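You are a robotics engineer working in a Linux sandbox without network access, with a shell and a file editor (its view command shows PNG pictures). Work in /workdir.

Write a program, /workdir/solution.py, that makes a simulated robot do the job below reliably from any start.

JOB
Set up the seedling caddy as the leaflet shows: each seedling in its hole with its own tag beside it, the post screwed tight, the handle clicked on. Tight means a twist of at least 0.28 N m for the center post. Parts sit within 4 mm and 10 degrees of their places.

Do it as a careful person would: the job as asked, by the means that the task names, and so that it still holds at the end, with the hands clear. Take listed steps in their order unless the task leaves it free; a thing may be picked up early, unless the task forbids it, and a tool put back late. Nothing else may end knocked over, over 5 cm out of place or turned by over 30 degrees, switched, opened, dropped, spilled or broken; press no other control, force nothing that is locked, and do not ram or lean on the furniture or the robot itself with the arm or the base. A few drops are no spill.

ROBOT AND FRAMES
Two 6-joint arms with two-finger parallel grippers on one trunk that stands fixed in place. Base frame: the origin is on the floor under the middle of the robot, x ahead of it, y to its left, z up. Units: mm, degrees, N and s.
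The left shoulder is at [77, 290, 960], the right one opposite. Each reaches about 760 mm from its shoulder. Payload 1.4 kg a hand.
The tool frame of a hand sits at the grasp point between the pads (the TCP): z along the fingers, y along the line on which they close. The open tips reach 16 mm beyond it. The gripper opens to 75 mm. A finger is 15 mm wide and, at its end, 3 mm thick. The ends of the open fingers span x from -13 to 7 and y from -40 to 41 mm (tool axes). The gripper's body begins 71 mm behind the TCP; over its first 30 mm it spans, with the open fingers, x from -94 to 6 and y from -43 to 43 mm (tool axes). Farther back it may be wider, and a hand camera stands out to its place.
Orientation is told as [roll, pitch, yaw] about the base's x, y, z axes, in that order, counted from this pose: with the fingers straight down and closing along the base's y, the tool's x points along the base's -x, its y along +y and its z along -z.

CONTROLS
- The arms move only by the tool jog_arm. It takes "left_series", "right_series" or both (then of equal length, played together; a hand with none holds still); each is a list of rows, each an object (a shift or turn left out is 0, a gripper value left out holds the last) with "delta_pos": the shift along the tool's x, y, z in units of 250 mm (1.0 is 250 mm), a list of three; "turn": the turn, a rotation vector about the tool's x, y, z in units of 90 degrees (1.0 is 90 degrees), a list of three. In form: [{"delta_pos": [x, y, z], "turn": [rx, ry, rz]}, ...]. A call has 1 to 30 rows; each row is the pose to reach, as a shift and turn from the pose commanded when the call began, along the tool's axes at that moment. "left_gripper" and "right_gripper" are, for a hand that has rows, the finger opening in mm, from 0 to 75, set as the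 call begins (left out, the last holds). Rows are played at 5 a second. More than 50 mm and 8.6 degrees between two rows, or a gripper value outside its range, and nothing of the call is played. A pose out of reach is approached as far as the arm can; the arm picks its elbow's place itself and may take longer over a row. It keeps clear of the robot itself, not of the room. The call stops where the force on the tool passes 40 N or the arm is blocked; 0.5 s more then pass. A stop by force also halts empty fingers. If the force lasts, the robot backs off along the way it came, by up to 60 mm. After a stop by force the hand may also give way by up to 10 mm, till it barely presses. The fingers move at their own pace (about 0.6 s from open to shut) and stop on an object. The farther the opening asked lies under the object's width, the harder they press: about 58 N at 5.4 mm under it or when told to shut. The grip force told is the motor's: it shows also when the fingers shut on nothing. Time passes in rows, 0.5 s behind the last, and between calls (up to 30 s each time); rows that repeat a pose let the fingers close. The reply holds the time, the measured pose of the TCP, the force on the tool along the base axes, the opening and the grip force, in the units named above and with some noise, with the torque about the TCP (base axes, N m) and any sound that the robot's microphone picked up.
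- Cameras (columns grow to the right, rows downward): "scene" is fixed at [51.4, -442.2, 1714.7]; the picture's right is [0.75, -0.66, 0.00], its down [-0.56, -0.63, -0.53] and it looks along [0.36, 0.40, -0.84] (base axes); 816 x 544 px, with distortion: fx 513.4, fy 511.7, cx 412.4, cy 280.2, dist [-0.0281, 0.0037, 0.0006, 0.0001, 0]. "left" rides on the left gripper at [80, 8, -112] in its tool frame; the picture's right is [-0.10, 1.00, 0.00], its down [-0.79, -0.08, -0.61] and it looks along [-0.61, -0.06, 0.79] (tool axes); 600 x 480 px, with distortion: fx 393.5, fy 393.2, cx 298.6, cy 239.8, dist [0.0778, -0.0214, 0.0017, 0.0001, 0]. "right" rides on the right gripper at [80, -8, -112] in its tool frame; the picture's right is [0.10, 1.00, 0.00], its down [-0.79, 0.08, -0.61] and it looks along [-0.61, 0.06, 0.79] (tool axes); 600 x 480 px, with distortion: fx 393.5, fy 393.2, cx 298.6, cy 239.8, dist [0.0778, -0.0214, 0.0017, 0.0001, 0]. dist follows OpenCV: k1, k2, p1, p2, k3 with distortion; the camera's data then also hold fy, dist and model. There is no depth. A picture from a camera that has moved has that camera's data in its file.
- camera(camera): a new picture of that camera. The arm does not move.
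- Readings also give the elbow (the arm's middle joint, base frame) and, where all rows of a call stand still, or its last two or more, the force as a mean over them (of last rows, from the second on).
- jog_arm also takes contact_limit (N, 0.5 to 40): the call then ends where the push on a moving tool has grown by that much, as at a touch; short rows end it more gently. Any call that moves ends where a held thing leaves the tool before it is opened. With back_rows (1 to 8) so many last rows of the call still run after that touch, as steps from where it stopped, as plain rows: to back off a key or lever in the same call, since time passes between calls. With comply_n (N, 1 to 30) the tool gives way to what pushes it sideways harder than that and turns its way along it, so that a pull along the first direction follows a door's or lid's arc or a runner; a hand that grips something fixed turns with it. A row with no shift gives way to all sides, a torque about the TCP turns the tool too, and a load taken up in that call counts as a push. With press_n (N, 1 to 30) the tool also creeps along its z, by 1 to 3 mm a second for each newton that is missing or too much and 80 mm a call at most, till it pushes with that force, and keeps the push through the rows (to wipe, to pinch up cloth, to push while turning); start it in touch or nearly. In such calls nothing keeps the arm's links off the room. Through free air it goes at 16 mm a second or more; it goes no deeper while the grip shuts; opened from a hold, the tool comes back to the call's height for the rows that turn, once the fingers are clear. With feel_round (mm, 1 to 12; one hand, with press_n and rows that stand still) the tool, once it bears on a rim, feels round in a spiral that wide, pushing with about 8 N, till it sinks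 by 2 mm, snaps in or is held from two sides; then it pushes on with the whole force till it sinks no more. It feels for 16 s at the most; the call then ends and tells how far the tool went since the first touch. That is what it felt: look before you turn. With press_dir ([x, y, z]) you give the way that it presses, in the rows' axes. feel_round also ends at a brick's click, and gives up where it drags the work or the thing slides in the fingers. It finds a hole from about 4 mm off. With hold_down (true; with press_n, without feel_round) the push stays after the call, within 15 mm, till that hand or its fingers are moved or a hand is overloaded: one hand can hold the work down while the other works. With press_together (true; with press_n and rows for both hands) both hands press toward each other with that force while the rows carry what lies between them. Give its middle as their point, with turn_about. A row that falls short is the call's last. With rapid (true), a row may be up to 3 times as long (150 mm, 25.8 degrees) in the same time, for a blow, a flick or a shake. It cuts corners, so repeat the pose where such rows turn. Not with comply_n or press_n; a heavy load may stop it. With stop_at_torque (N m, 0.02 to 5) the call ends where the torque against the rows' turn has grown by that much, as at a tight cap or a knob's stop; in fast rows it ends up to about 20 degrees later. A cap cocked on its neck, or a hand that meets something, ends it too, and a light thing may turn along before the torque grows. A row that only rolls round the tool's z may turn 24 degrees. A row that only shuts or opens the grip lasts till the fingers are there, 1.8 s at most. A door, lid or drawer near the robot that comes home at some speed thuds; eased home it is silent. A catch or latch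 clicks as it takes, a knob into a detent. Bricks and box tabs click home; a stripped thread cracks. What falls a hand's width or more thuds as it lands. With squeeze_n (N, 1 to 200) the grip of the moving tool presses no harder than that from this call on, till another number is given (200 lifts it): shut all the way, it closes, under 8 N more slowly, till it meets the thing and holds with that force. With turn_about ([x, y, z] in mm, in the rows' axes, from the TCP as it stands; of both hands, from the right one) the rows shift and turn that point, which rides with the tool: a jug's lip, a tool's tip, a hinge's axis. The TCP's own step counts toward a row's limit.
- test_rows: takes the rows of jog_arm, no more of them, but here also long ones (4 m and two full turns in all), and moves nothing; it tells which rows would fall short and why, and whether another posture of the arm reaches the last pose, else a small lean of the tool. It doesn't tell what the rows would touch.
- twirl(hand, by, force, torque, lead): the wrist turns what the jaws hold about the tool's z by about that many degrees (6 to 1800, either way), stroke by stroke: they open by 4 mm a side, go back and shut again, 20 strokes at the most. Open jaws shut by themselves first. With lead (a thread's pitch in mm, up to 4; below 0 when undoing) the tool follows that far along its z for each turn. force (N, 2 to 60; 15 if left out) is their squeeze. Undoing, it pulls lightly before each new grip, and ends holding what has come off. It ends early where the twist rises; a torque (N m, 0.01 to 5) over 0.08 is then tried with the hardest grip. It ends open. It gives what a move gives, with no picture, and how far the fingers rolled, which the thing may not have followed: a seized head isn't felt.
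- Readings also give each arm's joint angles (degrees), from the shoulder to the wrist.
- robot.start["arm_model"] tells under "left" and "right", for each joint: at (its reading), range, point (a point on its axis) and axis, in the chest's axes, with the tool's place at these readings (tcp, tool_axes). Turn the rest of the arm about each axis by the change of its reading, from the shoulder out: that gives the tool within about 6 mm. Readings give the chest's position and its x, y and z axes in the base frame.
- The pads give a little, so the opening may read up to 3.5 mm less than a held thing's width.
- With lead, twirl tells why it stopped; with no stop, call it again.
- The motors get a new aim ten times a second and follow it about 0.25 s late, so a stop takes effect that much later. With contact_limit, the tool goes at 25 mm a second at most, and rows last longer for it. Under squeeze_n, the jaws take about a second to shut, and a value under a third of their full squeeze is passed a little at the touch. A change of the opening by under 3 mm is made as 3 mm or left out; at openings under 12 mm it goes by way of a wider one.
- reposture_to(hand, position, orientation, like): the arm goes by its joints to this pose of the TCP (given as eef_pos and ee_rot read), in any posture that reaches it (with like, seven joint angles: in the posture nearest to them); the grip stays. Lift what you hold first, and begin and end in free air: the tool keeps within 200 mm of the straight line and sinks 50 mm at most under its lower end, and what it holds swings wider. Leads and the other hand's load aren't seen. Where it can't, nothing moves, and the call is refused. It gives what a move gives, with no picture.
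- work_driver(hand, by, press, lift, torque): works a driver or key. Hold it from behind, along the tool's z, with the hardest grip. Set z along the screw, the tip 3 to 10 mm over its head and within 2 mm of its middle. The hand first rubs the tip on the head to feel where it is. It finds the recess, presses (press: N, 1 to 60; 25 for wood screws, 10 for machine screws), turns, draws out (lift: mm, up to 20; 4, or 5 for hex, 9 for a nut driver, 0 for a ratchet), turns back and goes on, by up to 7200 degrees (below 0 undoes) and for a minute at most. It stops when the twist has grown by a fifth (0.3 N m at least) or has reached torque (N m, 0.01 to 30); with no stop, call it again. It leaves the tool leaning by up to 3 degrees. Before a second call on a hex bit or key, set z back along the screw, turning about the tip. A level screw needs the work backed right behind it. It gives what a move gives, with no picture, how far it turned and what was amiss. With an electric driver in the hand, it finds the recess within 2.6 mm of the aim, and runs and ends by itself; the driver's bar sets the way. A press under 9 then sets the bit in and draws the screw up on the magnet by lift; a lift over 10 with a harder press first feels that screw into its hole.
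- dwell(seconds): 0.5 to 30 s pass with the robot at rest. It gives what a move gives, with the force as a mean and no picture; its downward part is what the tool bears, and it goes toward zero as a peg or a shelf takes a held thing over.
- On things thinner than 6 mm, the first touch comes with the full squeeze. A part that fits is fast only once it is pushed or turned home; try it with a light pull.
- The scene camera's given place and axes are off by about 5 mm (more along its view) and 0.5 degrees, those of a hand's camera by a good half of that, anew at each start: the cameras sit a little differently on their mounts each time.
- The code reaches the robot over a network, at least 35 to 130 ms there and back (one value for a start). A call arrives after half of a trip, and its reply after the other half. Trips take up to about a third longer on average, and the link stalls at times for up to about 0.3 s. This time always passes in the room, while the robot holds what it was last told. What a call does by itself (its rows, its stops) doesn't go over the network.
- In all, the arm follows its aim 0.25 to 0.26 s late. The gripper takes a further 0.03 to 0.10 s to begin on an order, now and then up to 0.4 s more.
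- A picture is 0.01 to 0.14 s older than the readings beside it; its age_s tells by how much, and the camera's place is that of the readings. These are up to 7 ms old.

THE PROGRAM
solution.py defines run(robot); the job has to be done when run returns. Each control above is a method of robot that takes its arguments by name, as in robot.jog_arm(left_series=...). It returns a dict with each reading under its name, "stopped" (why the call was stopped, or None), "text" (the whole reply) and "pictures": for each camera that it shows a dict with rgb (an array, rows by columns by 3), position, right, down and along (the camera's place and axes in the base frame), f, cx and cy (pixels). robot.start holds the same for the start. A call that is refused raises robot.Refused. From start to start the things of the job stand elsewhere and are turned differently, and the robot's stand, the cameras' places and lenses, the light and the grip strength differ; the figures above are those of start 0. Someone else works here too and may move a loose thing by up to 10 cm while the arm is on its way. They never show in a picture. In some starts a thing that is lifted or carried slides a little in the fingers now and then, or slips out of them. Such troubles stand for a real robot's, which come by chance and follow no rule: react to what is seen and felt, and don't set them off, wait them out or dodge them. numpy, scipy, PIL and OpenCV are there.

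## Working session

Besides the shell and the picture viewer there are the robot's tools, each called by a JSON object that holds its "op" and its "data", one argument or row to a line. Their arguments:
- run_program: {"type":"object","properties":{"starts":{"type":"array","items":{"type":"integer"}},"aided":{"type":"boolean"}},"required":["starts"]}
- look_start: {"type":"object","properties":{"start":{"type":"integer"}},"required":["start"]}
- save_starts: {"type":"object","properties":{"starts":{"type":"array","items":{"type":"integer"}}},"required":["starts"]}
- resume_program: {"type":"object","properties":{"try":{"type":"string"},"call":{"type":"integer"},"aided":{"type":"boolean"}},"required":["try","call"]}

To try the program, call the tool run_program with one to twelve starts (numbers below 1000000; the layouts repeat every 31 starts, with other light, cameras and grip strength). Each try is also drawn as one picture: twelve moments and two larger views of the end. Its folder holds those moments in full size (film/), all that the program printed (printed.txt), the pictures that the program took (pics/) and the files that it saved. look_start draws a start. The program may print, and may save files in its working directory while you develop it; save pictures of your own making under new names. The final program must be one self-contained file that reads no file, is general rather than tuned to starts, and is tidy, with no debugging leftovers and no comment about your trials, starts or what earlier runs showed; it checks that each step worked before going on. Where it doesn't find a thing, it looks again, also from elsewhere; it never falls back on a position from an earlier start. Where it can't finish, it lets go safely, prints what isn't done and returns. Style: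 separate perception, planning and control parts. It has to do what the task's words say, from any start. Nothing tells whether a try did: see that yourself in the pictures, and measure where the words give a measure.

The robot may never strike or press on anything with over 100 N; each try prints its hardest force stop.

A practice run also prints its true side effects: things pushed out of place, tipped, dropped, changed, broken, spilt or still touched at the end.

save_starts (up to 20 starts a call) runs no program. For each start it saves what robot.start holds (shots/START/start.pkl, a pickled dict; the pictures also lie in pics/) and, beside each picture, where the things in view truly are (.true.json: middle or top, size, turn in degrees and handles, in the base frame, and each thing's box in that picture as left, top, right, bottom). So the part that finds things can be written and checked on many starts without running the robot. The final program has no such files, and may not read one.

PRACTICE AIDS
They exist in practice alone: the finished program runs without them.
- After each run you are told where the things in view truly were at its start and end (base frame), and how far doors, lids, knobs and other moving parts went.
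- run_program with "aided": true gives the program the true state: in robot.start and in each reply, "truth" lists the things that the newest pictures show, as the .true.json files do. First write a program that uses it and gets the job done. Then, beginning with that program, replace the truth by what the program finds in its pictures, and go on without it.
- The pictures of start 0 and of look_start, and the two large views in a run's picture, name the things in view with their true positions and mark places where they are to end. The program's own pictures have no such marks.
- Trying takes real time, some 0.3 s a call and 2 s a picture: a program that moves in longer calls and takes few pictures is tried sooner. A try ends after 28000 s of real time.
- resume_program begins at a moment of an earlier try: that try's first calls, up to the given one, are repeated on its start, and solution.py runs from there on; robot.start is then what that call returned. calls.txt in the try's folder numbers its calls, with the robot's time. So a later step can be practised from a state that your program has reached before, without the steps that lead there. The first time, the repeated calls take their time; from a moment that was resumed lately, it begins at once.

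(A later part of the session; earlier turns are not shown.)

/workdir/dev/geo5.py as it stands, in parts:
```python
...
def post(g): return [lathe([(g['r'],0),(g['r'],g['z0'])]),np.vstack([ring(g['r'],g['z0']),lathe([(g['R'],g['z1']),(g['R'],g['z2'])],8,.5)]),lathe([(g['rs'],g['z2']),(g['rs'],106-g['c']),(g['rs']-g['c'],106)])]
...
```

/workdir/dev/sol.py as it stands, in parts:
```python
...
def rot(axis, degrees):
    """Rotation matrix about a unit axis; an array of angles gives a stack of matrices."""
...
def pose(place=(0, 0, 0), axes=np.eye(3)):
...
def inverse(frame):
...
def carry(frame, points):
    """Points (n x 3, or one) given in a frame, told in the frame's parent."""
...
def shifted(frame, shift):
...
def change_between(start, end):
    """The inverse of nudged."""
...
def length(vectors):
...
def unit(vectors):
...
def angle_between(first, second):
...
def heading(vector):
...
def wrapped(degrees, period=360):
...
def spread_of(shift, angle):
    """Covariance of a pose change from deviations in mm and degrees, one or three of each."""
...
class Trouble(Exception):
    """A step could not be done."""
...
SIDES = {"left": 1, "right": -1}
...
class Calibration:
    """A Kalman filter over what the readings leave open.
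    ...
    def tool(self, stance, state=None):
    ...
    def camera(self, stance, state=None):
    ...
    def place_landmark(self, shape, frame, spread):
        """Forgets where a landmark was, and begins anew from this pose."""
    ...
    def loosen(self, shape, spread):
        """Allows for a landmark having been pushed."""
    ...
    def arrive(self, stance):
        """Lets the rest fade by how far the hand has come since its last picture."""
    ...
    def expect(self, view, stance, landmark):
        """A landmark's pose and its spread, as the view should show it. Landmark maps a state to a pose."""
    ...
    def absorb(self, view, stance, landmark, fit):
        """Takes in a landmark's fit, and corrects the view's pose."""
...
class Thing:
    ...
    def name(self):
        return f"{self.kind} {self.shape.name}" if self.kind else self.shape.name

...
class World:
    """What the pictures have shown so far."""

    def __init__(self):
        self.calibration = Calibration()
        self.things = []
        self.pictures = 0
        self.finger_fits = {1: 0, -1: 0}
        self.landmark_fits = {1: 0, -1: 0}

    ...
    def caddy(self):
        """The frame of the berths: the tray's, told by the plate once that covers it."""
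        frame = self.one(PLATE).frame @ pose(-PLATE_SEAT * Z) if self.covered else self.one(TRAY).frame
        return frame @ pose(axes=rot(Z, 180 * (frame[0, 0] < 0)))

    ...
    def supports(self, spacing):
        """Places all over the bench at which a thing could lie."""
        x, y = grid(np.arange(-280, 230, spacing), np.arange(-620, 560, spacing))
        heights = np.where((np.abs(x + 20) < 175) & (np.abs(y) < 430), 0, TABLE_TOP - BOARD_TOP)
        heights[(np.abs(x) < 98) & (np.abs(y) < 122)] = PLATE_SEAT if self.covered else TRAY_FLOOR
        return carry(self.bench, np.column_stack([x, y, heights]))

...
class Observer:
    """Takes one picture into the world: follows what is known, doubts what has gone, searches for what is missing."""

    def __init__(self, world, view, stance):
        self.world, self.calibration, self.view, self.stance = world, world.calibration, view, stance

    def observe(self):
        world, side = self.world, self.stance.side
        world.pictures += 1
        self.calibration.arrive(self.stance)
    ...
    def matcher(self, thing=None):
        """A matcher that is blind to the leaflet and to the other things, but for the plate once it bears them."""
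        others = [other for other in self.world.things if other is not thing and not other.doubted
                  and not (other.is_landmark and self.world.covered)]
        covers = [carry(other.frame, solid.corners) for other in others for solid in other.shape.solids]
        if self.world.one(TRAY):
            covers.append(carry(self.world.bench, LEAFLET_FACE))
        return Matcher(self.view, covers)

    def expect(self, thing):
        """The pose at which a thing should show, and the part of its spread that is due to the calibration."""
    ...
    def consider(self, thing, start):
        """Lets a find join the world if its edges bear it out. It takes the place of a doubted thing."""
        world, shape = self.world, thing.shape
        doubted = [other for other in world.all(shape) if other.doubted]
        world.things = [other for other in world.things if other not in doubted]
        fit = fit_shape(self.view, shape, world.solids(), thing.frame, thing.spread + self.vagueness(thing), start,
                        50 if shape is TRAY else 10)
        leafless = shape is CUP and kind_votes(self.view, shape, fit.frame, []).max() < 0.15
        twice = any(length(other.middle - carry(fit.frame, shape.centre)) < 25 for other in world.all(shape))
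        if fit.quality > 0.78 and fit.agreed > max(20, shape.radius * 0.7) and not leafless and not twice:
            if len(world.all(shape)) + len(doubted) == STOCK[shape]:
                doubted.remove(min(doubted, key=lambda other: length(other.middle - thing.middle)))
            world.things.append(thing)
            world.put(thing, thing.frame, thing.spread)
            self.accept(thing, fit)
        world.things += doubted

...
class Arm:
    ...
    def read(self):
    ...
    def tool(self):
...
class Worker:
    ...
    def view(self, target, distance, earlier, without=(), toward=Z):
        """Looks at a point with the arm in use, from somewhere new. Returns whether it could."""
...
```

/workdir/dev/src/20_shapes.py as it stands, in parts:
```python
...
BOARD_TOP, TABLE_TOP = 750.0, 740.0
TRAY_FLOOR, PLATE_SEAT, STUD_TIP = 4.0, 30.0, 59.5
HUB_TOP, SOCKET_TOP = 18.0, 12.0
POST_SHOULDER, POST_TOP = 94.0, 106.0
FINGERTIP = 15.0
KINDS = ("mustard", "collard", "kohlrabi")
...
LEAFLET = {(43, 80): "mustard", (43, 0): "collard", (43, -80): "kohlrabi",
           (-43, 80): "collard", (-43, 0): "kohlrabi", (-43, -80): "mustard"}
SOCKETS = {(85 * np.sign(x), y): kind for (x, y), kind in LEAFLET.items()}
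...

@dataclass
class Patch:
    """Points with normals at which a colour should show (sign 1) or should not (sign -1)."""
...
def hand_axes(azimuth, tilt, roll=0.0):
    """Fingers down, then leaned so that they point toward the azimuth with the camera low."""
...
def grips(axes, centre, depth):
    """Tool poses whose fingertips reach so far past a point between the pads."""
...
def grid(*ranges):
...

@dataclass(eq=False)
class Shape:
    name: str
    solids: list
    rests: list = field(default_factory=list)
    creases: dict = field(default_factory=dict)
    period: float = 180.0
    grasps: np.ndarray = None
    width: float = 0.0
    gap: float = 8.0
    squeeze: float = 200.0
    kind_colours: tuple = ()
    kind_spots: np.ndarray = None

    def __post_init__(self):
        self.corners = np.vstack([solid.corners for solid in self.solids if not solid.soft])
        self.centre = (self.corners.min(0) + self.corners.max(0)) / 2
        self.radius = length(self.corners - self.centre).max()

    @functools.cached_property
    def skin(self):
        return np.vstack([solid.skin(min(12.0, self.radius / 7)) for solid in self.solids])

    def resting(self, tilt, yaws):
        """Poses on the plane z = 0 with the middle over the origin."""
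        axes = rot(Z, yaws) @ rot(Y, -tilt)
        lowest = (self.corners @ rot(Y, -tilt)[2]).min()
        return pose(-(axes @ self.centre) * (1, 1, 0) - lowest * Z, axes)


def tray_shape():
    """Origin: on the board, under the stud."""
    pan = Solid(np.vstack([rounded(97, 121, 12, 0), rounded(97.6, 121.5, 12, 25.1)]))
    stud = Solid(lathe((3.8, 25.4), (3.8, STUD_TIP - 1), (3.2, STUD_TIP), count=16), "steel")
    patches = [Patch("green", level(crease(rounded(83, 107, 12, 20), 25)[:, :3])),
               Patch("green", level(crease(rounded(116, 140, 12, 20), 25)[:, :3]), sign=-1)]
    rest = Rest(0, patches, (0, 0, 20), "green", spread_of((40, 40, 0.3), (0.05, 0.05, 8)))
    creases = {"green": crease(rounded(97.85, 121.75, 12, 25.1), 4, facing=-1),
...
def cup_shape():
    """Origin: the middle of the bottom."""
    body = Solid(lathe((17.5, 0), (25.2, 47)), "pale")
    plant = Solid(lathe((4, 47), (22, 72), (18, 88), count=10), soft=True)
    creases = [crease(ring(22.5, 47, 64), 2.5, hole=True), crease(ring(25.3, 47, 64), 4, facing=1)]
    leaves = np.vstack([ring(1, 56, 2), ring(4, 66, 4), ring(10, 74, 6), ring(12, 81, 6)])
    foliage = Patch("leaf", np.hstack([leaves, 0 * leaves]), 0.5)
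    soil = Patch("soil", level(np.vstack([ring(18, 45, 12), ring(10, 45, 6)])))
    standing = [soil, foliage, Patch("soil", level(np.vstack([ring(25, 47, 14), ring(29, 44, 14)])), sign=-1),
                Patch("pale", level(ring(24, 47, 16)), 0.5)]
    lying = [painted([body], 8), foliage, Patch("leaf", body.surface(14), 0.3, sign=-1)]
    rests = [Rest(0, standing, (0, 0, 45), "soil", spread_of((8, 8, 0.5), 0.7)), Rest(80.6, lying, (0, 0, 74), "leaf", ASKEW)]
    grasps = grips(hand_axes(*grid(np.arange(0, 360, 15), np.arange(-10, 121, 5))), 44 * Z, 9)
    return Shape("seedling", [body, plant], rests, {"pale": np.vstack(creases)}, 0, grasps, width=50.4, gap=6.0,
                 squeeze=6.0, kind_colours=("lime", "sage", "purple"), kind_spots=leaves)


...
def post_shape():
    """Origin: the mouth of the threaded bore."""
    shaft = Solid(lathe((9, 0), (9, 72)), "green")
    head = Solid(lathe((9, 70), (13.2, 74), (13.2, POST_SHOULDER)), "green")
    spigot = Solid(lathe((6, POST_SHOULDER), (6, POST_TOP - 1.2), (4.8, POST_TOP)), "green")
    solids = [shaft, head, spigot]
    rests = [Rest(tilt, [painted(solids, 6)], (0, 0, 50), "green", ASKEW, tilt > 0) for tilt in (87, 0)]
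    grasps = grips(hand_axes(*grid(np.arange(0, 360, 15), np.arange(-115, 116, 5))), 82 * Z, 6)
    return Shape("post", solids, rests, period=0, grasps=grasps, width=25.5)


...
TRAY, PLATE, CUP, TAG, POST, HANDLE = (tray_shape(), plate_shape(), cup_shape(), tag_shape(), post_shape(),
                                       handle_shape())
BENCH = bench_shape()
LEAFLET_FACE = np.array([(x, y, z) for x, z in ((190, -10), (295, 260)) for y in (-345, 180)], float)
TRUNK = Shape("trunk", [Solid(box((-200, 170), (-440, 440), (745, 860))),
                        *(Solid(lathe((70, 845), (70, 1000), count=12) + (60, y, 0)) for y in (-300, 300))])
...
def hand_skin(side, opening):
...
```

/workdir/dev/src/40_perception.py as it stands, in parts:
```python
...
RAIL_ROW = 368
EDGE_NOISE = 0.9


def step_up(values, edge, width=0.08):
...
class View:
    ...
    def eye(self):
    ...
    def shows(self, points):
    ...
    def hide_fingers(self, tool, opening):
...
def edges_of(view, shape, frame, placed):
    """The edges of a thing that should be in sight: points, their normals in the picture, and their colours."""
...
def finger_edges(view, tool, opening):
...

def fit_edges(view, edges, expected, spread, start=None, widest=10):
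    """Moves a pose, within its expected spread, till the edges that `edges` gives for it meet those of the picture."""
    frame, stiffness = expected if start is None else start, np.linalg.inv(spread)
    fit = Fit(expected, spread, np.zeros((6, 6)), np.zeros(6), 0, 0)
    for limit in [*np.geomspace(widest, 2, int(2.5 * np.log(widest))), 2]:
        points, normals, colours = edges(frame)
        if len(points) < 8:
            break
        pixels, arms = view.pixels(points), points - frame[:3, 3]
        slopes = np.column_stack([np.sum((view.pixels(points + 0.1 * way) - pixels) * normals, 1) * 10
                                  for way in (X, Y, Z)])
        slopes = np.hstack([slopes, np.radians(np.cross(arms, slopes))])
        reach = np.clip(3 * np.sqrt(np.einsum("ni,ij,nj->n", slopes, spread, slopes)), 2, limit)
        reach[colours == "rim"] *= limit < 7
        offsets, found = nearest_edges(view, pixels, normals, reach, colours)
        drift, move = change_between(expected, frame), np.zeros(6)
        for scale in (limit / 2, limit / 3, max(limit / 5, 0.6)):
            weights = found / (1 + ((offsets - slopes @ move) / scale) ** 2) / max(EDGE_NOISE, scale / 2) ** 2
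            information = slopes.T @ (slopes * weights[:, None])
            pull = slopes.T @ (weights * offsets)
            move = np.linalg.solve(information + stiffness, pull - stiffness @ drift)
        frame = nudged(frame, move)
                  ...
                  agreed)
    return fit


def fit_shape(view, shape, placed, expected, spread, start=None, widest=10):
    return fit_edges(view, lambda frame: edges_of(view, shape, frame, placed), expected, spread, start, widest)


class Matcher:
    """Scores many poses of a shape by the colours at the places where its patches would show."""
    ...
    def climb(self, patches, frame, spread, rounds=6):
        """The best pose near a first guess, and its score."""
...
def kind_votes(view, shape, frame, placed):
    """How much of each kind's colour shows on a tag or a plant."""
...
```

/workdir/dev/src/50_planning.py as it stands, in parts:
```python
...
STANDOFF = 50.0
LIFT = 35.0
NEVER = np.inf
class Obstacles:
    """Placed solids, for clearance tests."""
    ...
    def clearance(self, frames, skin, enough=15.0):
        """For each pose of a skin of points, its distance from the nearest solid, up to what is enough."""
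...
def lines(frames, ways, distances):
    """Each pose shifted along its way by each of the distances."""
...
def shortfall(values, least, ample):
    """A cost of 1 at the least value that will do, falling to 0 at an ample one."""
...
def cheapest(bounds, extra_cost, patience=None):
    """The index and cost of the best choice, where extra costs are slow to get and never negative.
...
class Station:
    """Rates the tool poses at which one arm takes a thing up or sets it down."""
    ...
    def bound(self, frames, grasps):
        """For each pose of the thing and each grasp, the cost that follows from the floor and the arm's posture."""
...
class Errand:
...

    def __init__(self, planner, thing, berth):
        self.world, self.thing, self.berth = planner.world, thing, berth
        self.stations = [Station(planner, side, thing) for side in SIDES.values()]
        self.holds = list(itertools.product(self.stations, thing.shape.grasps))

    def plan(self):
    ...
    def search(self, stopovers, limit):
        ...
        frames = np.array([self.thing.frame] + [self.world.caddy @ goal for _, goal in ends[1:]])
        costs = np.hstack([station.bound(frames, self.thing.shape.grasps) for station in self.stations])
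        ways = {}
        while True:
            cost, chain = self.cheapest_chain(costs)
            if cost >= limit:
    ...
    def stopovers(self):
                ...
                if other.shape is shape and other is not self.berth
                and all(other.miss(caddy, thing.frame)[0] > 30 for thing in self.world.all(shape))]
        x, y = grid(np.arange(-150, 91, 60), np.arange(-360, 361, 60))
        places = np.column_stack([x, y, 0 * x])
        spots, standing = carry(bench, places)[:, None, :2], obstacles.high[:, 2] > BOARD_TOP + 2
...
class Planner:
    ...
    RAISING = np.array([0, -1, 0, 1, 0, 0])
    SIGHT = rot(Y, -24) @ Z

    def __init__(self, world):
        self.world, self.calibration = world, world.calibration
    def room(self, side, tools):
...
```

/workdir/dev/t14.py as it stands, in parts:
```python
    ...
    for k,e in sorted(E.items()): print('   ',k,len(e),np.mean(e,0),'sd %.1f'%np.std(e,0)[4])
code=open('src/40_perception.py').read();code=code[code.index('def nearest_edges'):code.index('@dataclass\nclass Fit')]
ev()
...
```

```bash
cd /workdir/dev; cp -r src src_v1; python3 - <<'P'
p='src/40_perception.py';s=open(p).read()
s=s.replace("EDGE_NOISE = 0.9\n","EDGE_NOISE = 0.9\nTHINNING = 0.5  # pixels by which blur eats into a dark, vivid thing\n")
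s=s.replace("""        drift, move = change_between(expected, frame), np.zeros(6)
""","""        offsets += THINNING * np.isin(colours, ("tag", "red"))
        drift, move = change_between(expected, frame), np.zeros(6)
""")
s=s.replace('''def fit_shape(view, shape, placed, expected, spread, start=None, widest=10):
    return fit_edges(view, lambda frame: edges_of(view, shape, frame, placed), expected, spread, start, widest)
''','''def fit_shape(view, shape, placed, expected, spread, start=None, squash=np.eye(4)):
    return fit_edges(view, lambda frame: edges_of(view, shape, frame @ squash, placed), expected, spread, start,
                     50 if shape is TRAY else 12)
''')
s=s.replace("def fit_edges(view, edges, expected, spread, start=None, widest=10):","def fit_edges(view, edges, expected, spread, start, widest):")
open(p,'w').write(s)
p='src/20_shapes.py';s=open(p).read()
s=s.replace("    squeeze: float = 200.0\n","    squeeze: float = 200.0\n    give: float = 0.0\n")
s=s.replace("squeeze=6.0, kind_colours","squeeze=5.0, give=0.07, kind_colours")
s=s.replace("POST_SHOULDER, POST_TOP = 94.0, 106.0","POST_GRIP, POST_SHOULDER, POST_TOP = 82.0, 94.0, 106.0")
s=s.replace('''    grasps = grips(hand_axes(*grid(np.arange(0, 360, 15), np.arange(-115, 116, 5))), 82 * Z, 6)
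''','''    grasps = grips(hand_axes(*grid(np.arange(0, 360, 15), np.arange(-115, 116, 5))), POST_GRIP * Z, 6)
''')
open(p,'w').write(s)
P
cat > src/47_world.py <<'E'


STOCK = {TRAY: 1, PLATE: 1, POST: 1, HANDLE: 1, CUP: 6, TAG: 6}
PUSHED = spread_of((5, 5, 2), (3, 3, 5))
SLID = spread_of((5, 1, 5), (3, 12, 3))


@dataclass(eq=False)
class Thing:
    """Its spread is told in base axes, or in the tool's while it is held."""
    shape: Shape
    frame: np.ndarray
    spread: np.ndarray
    votes: np.ndarray = field(default_factory=lambda: np.zeros(3))
    last_seen: int = 0
    doubted: bool = False
    in_tool: np.ndarray = None

    @property
    def kind(self):
        return KINDS[self.votes.argmax()] if self.votes.max() > 2 * np.sort(self.votes)[1] + 0.15 else None

    @property
    def name(self):
        return f"{self.kind} {self.shape.name}" if self.kind else self.shape.name

    @property
    def middle(self):
        return carry(self.frame, self.shape.centre)

    @property
    def tilt(self):
        return angle_between(self.frame[:3, 2], Z)

    @property
    def rest(self):
        return min(self.shape.rests, key=lambda rest: abs(rest.tilt - self.tilt))

    @property
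    def held(self):
        return self.in_tool is not None

    @property
    def is_landmark(self):
        return self.shape in Calibration.LANDMARKS and not self.held


class World:
    """What the pictures have shown so far."""

    def __init__(self):
        self.calibration = Calibration()
        self.things = []
        self.covered = False
        self.pictures = 0
        self.finger_fits = {1: 0, -1: 0}
        self.landmark_fits = {1: 0, -1: 0}

    def all(self, shape):
        return [thing for thing in self.things if thing.shape is shape]

    def one(self, shape):
        return next(iter(self.all(shape)), None)

    def lacks(self, shape):
        return sum(not thing.doubted for thing in self.all(shape)) < STOCK[shape]

    def just_saw(self, thing):
        return thing.last_seen == self.pictures

    @property
    def bench(self):
        """The bench's frame: level, where the tray stood at first."""
        tray = self.one(TRAY).frame
        return pose((*tray[:2, 3], BOARD_TOP), rot(Z, wrapped(heading(tray[:3, 0]), 180)))

    @property
    def caddy(self):
        """The frame of the berths: the tray's, told by the plate once that covers it."""
        frame = self.one(PLATE).frame @ pose(-PLATE_SEAT * Z) if self.covered else self.one(TRAY).frame
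        return frame @ pose(axes=rot(Z, 180 * (frame[0, 0] < 0)))

    def anchor(self, thing):
        """The landmark with which a thing moves."""
        on_plate = self.covered and np.all(np.abs(carry(inverse(self.caddy), thing.middle)[:2]) < (98, 122))
        return thing.shape if thing.is_landmark else PLATE if on_plate else TRAY

    def solids(self, without=()):
        placed = [(solid, thing.frame) for thing in self.things if thing not in without for solid in thing.shape.solids]
        if self.one(TRAY):
            placed += [(solid, self.bench) for solid in BENCH.solids]
        return placed + [(solid, np.eye(4)) for solid in TRUNK.solids]

    def supports(self, spacing):
        """Places all over the bench at which a thing could lie."""
        x, y = grid(np.arange(-280, 230, spacing), np.arange(-620, 560, spacing))
        heights = np.where((np.abs(x + 20) < 175) & (np.abs(y) < 430), 0, TABLE_TOP - BOARD_TOP)
        heights[(np.abs(x) < 98) & (np.abs(y) < 122)] = PLATE_SEAT if self.covered else TRAY_FLOOR
        return carry(self.bench, np.column_stack([x, y, heights]))

    def put(self, thing, frame, spread):
        """Notes that a thing should now rest at this pose. It is doubted till a picture bears that out."""
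        thing.frame, thing.spread, thing.in_tool, thing.doubted = frame, spread, None, True
        if thing.is_landmark:
            self.calibration.place_landmark(thing.shape, frame, spread)

    def touch_caddy(self, shift):
        """Allows for the caddy having slid by about so much."""
        self.calibration.loosen(PLATE if self.covered else TRAY, spread_of((shift, shift, 0.05), (0.02, 0.02, shift / 2)))


class Observer:
    """Takes one picture into the world: follows what is known, doubts what has gone, searches for what is missing."""

    def __init__(self, world, view, stance):
        self.world, self.calibration, self.view, self.stance = world, world.calibration, view, stance

    def observe(self):
        world, side = self.world, self.stance.side
        world.pictures += 1
        self.calibration.arrive(self.stance)
        self.view.frame = self.calibration.camera(self.stance)
        self.carry_along()
        if world.finger_fits[side] < 3 and self.stance.opening > 70:
            self.fit_fingers()
        self.view.hide_fingers(self.calibration.tool(self.stance), self.stance.opening)
        if not world.one(TRAY):
            x, y = grid(np.arange(300, 700, 14), np.arange(-250, 400, 14))
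            self.search(TRAY, np.column_stack([x, y, np.full(len(x), BOARD_TOP)]))
        for thing in sorted(world.things, key=lambda thing: list(STOCK).index(thing.shape)):
            if not world.just_saw(thing) and not (thing.shape is TRAY and world.covered):
                self.follow(thing)
        for shape in STOCK:
            if not self.stays(shape) and world.lacks(shape) and world.landmark_fits[side] >= 2:
                self.search(shape, world.supports(max(4.0, shape.radius / 14)))

    def stays(self, shape):
        return shape is TRAY or shape is PLATE and self.world.covered

    def carry_along(self):
        for thing in self.world.things:
            if thing.held:
                thing.frame = self.calibration.tool(self.stance) @ thing.in_tool

    def fit_fingers(self):
        landmark = functools.partial(self.calibration.tool, self.stance)
        fit = fit_edges(self.view, lambda tool: finger_edges(self.view, tool, self.stance.opening),
                        *self.calibration.expect(self.view, self.stance, landmark), None, 30)
        if fit.quality > 0.6:
            self.calibration.absorb(self.view, self.stance, landmark, fit)
            self.world.finger_fits[self.stance.side] += 1

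    def matcher(self, thing=None):
        """A matcher that is blind to the leaflet and to the other things, but for the plate once it bears them."""
        others = [other for other in self.world.things if other is not thing and not other.doubted
                  and not (other.is_landmark and self.world.covered)]
        covers = [carry(other.frame, solid.corners) for other in others for solid in other.shape.solids]
        if self.world.one(TRAY):
            covers.append(carry(self.world.bench, LEAFLET_FACE))
        return Matcher(self.view, covers)

    def vagueness(self, thing):
        """The spread that the calibration leaves in where a resting thing shows."""
        anchor = self.world.anchor(thing)
        if anchor not in self.calibration.origins:
            return self.calibration.expect(self.view, self.stance, lambda states: thing.frame)[1]
        on_anchor = inverse(self.calibration.landmark(anchor)) @ thing.frame
        return self.calibration.expect(self.view, self.stance,
                                       lambda states: self.calibration.landmark(anchor, states) @ on_anchor)[1]

    def measure(self, thing, disturbed=False):
        """Fits a thing's edges where it should be, or farther around if it may have been disturbed."""
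        squash = np.eye(4)
        if thing.held:
            axes = np.kron(np.eye(2), self.calibration.tool(self.stance)[:3, :3])
            spread = axes @ (thing.spread + disturbed * SLID) @ axes.T
            across = thing.in_tool[1, :3]
            along = np.cross(across, Z)
            squash[:3, :3] += thing.shape.give * (np.outer(along, along) - np.outer(across, across))
        else:
            spread = self.vagueness(thing) + (not thing.is_landmark) * thing.spread + disturbed * PUSHED
        start = None
        if disturbed and not self.stays(thing.shape):
            start = self.matcher(thing).climb(thing.rest.patches, thing.frame, spread)[0]
        return fit_shape(self.view, thing.shape, self.world.solids(without=[thing]), thing.frame, spread, start, squash)

    def follow(self, thing):
        fit = self.measure(thing)
        if fit.quality < 0.7 and fit.seen >= 20:
            wider = self.measure(thing, disturbed=True)
            if wider.holds and wider.agreed > 1.15 * fit.agreed + 3:
                fit = wider
                if thing.is_landmark:
                    self.calibration.loosen(thing.shape, spread_of((4, 4, 0.1), (0.05, 0.05, 3)))
        if fit.holds:
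            self.accept(thing, fit)
        elif fit.seen >= 25 and fit.quality < 0.45 and not self.stays(thing.shape):
            thing.doubted = True

    def accept(self, thing, fit):
        thing.last_seen, thing.doubted = self.world.pictures, False
        if thing.is_landmark:
            self.recalibrate(thing.shape, fit)
        elif thing.held:
            thing.frame, thing.in_tool = fit.frame, inverse(self.calibration.tool(self.stance)) @ fit.frame
        else:
            loose = fit.spread + self.vagueness(thing) + spread_of(1.5, 1.5)
            thing.frame, thing.spread = fit.frame, np.linalg.inv(np.linalg.inv(loose) + np.linalg.inv(thing.rest.spread))
        if thing.shape.kind_colours:
            thing.votes = thing.votes + kind_votes(self.view, thing.shape, thing.frame, self.world.solids([thing]))

    def recalibrate(self, shape, fit):
        """Takes a landmark's fit into the calibration. Each thing keeps its pose against its anchor."""
        world, landmark = self.world, self.calibration.landmark
        anchors = [world.anchor(thing) for thing in world.things]
        on_anchors = [inverse(landmark(anchor)) @ thing.frame for thing, anchor in zip(world.things, anchors)]
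        self.calibration.absorb(self.view, self.stance, functools.partial(landmark, shape), fit)
        world.landmark_fits[self.stance.side] += fit.agreed > 80
        for thing, anchor, on_anchor in zip(world.things, anchors, on_anchors):
            thing.frame = landmark(anchor) @ on_anchor
        self.carry_along()

    def search(self, shape, places):
        world = self.world
        for rest in shape.rests:
            for frame, score in self.matcher().search(shape, rest, places, STOCK[shape] + 3):
                if score > 0.3 and world.lacks(shape) and self.matcher().score(rest.patches, frame[None])[0] > 0.3:
                    middle = carry(frame, shape.centre)
                    support = places[length((places - middle)[:, :2]).argmin(), 2]
                    laid = shape.resting(rest.tilt, heading(-frame[:3, 2] if rest.tilt else frame[:3, 0]))
                    self.consider(Thing(shape, shifted(laid, (*middle[:2], support)), rest.spread), frame)

    def consider(self, thing, start):
        """Lets a find join the world if its edges bear it out. It takes the place of a doubted thing."""
        world, shape = self.world, thing.shape
        doubted = [other for other in world.all(shape) if other.doubted and not other.held]
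        fit = fit_shape(self.view, shape, world.solids(doubted), thing.frame, thing.spread + self.vagueness(thing), start)
        votes = kind_votes(self.view, shape, fit.frame, []) if shape.kind_colours else np.ones(1)
        gaps = {other: length(other.middle - carry(fit.frame, shape.centre)) for other in world.all(shape)}
        twice = any(gap < 25 for other, gap in gaps.items() if other not in doubted)
        if fit.quality < 0.78 or fit.agreed <= max(20, 0.7 * shape.radius) or votes.max() < 0.15 or twice:
            return
        same = [other for other in doubted if gaps[other] < 25]
        akin = [other for other in doubted if other.kind in (None, KINDS[votes.argmax()])]
        if same or len(gaps) == STOCK[shape]:
            if not same + akin:
                return
            world.things.remove(min(same or akin, key=gaps.get))
        world.things.append(thing)
        world.put(thing, thing.frame, thing.spread)
        self.accept(thing, fit)
E
python3 - <<'P'
p='src/50_planning.py';s=open(p).read()
a=s.index('@dataclass\nclass Berth');b=s.index('@dataclass\nclass Transfer')
s=s[:a]+'''@dataclass(eq=False)
class Berth:
    """A place for a thing: its equally good poses in the caddy's frame, and the lift at which it comes free there."""
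    shape: Shape
    poses: np.ndarray
    depth: float = 0.0
    kind: str = None

    @classmethod
    def upright(cls, shape, place, depth, kind=None):
        return cls(shape, pose(place, rot(Z, np.arange(0, 360, shape.period or 15.0))), depth, kind)

    @property
    def name(self):
        return f"{self.kind} {self.shape.name}" if self.kind else self.shape.name

    def miss(self, caddy, frame):
        """How far a pose is from the berth: across and in height (mm), and in angle."""
        changes = change_between(self.poses, inverse(caddy) @ frame)
        angle = length(changes[:, 3:]).min() if self.shape.period else angle_between(caddy[:3, 2], frame[:3, 2])
        return length(changes[0, :2]), abs(changes[0, 2]), angle

    def holds(self, caddy, thing):
        return not thing.held and thing.kind == self.kind and np.all(np.less(self.miss(caddy, thing.frame), (5, 3, 8)))


POST_SEAT, THREAD, SNAP = PLATE_SEAT + HUB_TOP, 5.5, 4.0
PLATE_BERTH = Berth.upright(PLATE, PLATE_SEAT * Z, STUD_TIP - PLATE_SEAT + 4)
CUP_BERTHS = [Berth.upright(CUP, (*at, TRAY_FLOOR), PLATE_SEAT - TRAY_FLOOR, kind) for at, kind in LEAFLET.items()]
TAG_BERTHS = [Berth.upright(TAG, (*at, PLATE_SEAT), SOCKET_TOP, kind) for at, kind in SOCKETS.items()]
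POST_LOOSE, POST_BERTH = (Berth.upright(POST, (POST_SEAT + rise) * Z, STUD_TIP - POST_SEAT - rise) for rise in (THREAD, 0))
HANDLE_LOOSE, HANDLE_BERTH = (Berth.upright(HANDLE, (POST_SEAT + POST_SHOULDER + rise) * Z, POST_TOP - POST_SHOULDER - rise)
                              for rise in (SNAP, 0))
HANDLE_ANY_WAY = Berth(HANDLE, HANDLE_LOOSE.poses[0] @ pose(axes=rot(Z, np.arange(0, 360, 10.0))), HANDLE_LOOSE.depth)


'''+s[b:]
s=s.replace('''        self.holds = list(itertools.product(self.stations, thing.shape.grasps))
''','''        self.grasps = np.vstack([inverse(thing.in_tool)[None], thing.shape.grasps]) if thing.held else thing.shape.grasps
        self.holds = list(itertools.product(self.stations, self.grasps))
        self.holder = holder
''').replace("def __init__(self, planner, thing, berth):","def __init__(self, planner, thing, berth, holder=None):")
s=s.replace('''        costs = np.hstack([station.bound(frames, self.thing.shape.grasps) for station in self.stations])
        ways = {}
''','''        costs = np.hstack([station.bound(frames, self.grasps) for station in self.stations])
        ways = {}
        if self.thing.held:
            present = 0 if self.holder == self.stations[0].side else len(self.grasps)
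            costs[0] = np.where(np.arange(len(self.holds)) == present, 0, NEVER)
            ways[0, present] = Z
''')
s=s.replace('''        x, y = grid(np.arange(-150, 91, 60), np.arange(-360, 361, 60))
''','''        free += [HANDLE_ANY_WAY] * (shape is HANDLE)
        x, y = grid(np.arange(-150, 91, 60), np.arange(-360, 361, 60))
''')
s=s.replace("all(other.miss(caddy, thing.frame)[0] > 30 for","all(other.miss(caddy, thing.frame)[0] > 30 or thing.held for")
s+='''
    def escape(self, side, tool, skin, without):
        """The tool pose to which a hand gets away most freely."""
        ways = unit(np.outer(Station.WAYS, Z) - np.outer(1 - Station.WAYS, tool[:3, 2]))
        stops = lines(tool, ways, (10, 25, STANDOFF))
        merits = Obstacles(self.world.solids(without)).clearance(stops, skin, 8.0).sum(1) + Station.WAYS
        return stops[np.argmax(merits + 5 * np.minimum(self.room(side, stops).min(1), 0)), -1]

    def sweep(self, post):
        """The arm and the longest clockwise run of tool poses round an upright post's origin."""
        choices = []
        for side, tilt in itertools.product(SIDES.values(), range(0, 51, 10)):
            station = Station(self, side, post)
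            grasps = grips(hand_axes(np.arange(720, 0, -self.SWEEP_STEP), tilt), POST_GRIP * Z, 6)
            tools = shifted(grasps, post.frame[:3, 3])
            free = self.room(side, tools) > 8
            free[free] = station.obstacles.clearance(tools[free], station.open_hand, 8.0) > 5 if free.any() else False
            run = max(np.split(grasps, np.flatnonzero(~free)), key=len)[1:]
            spare = max(0, len(run) - self.SWEEP_STEPS)
            choices.append((len(run) - spare - tilt / 8, side, run[spare // 2:][:self.SWEEP_STEPS]))
        _, side, run = max(choices, key=lambda choice: choice[0])
        if len(run) < 6:
            raise Trouble("no hand can turn the post")
        return side, run

    def push(self, point, without):
        """The arm and the tool pose with which the shut fingers best push down on a point."""
        axes = hand_axes(*grid(np.arange(0, 360, 10), np.arange(0, 61, 5)))
        tools = grips(axes, point, 0)
        obstacles, choices = Obstacles(self.world.solids(without)), []
        for side in SIDES.values():
            costs = (angle_between(axes[:, :, 2], -Z) / 40) ** 2
            costs += 2 * shortfall(self.room(side, lines(tools, Z, (0, LIFT))).min(1), 3, 20)
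            skin = hand_skin(side, 0)
            index, cost = cheapest(costs, lambda index: shortfall(obstacles.clearance(tools[index], skin, 20.0), 8, 20))
            choices.append((cost, side, index))
        cost, side, index = min(choices, key=lambda choice: choice[0])
        if cost == NEVER:
            raise Trouble("no hand can push there")
        return side, tools[index]
'''
s=s.replace("    SIGHT = rot(Y, -24) @ Z\n","    SIGHT = rot(Y, -24) @ Z\n    SWEEP_STEP, SWEEP_STEPS = 6.0, 27\n")
open(p,'w').write(s)
P
```

```text
(no output)
```

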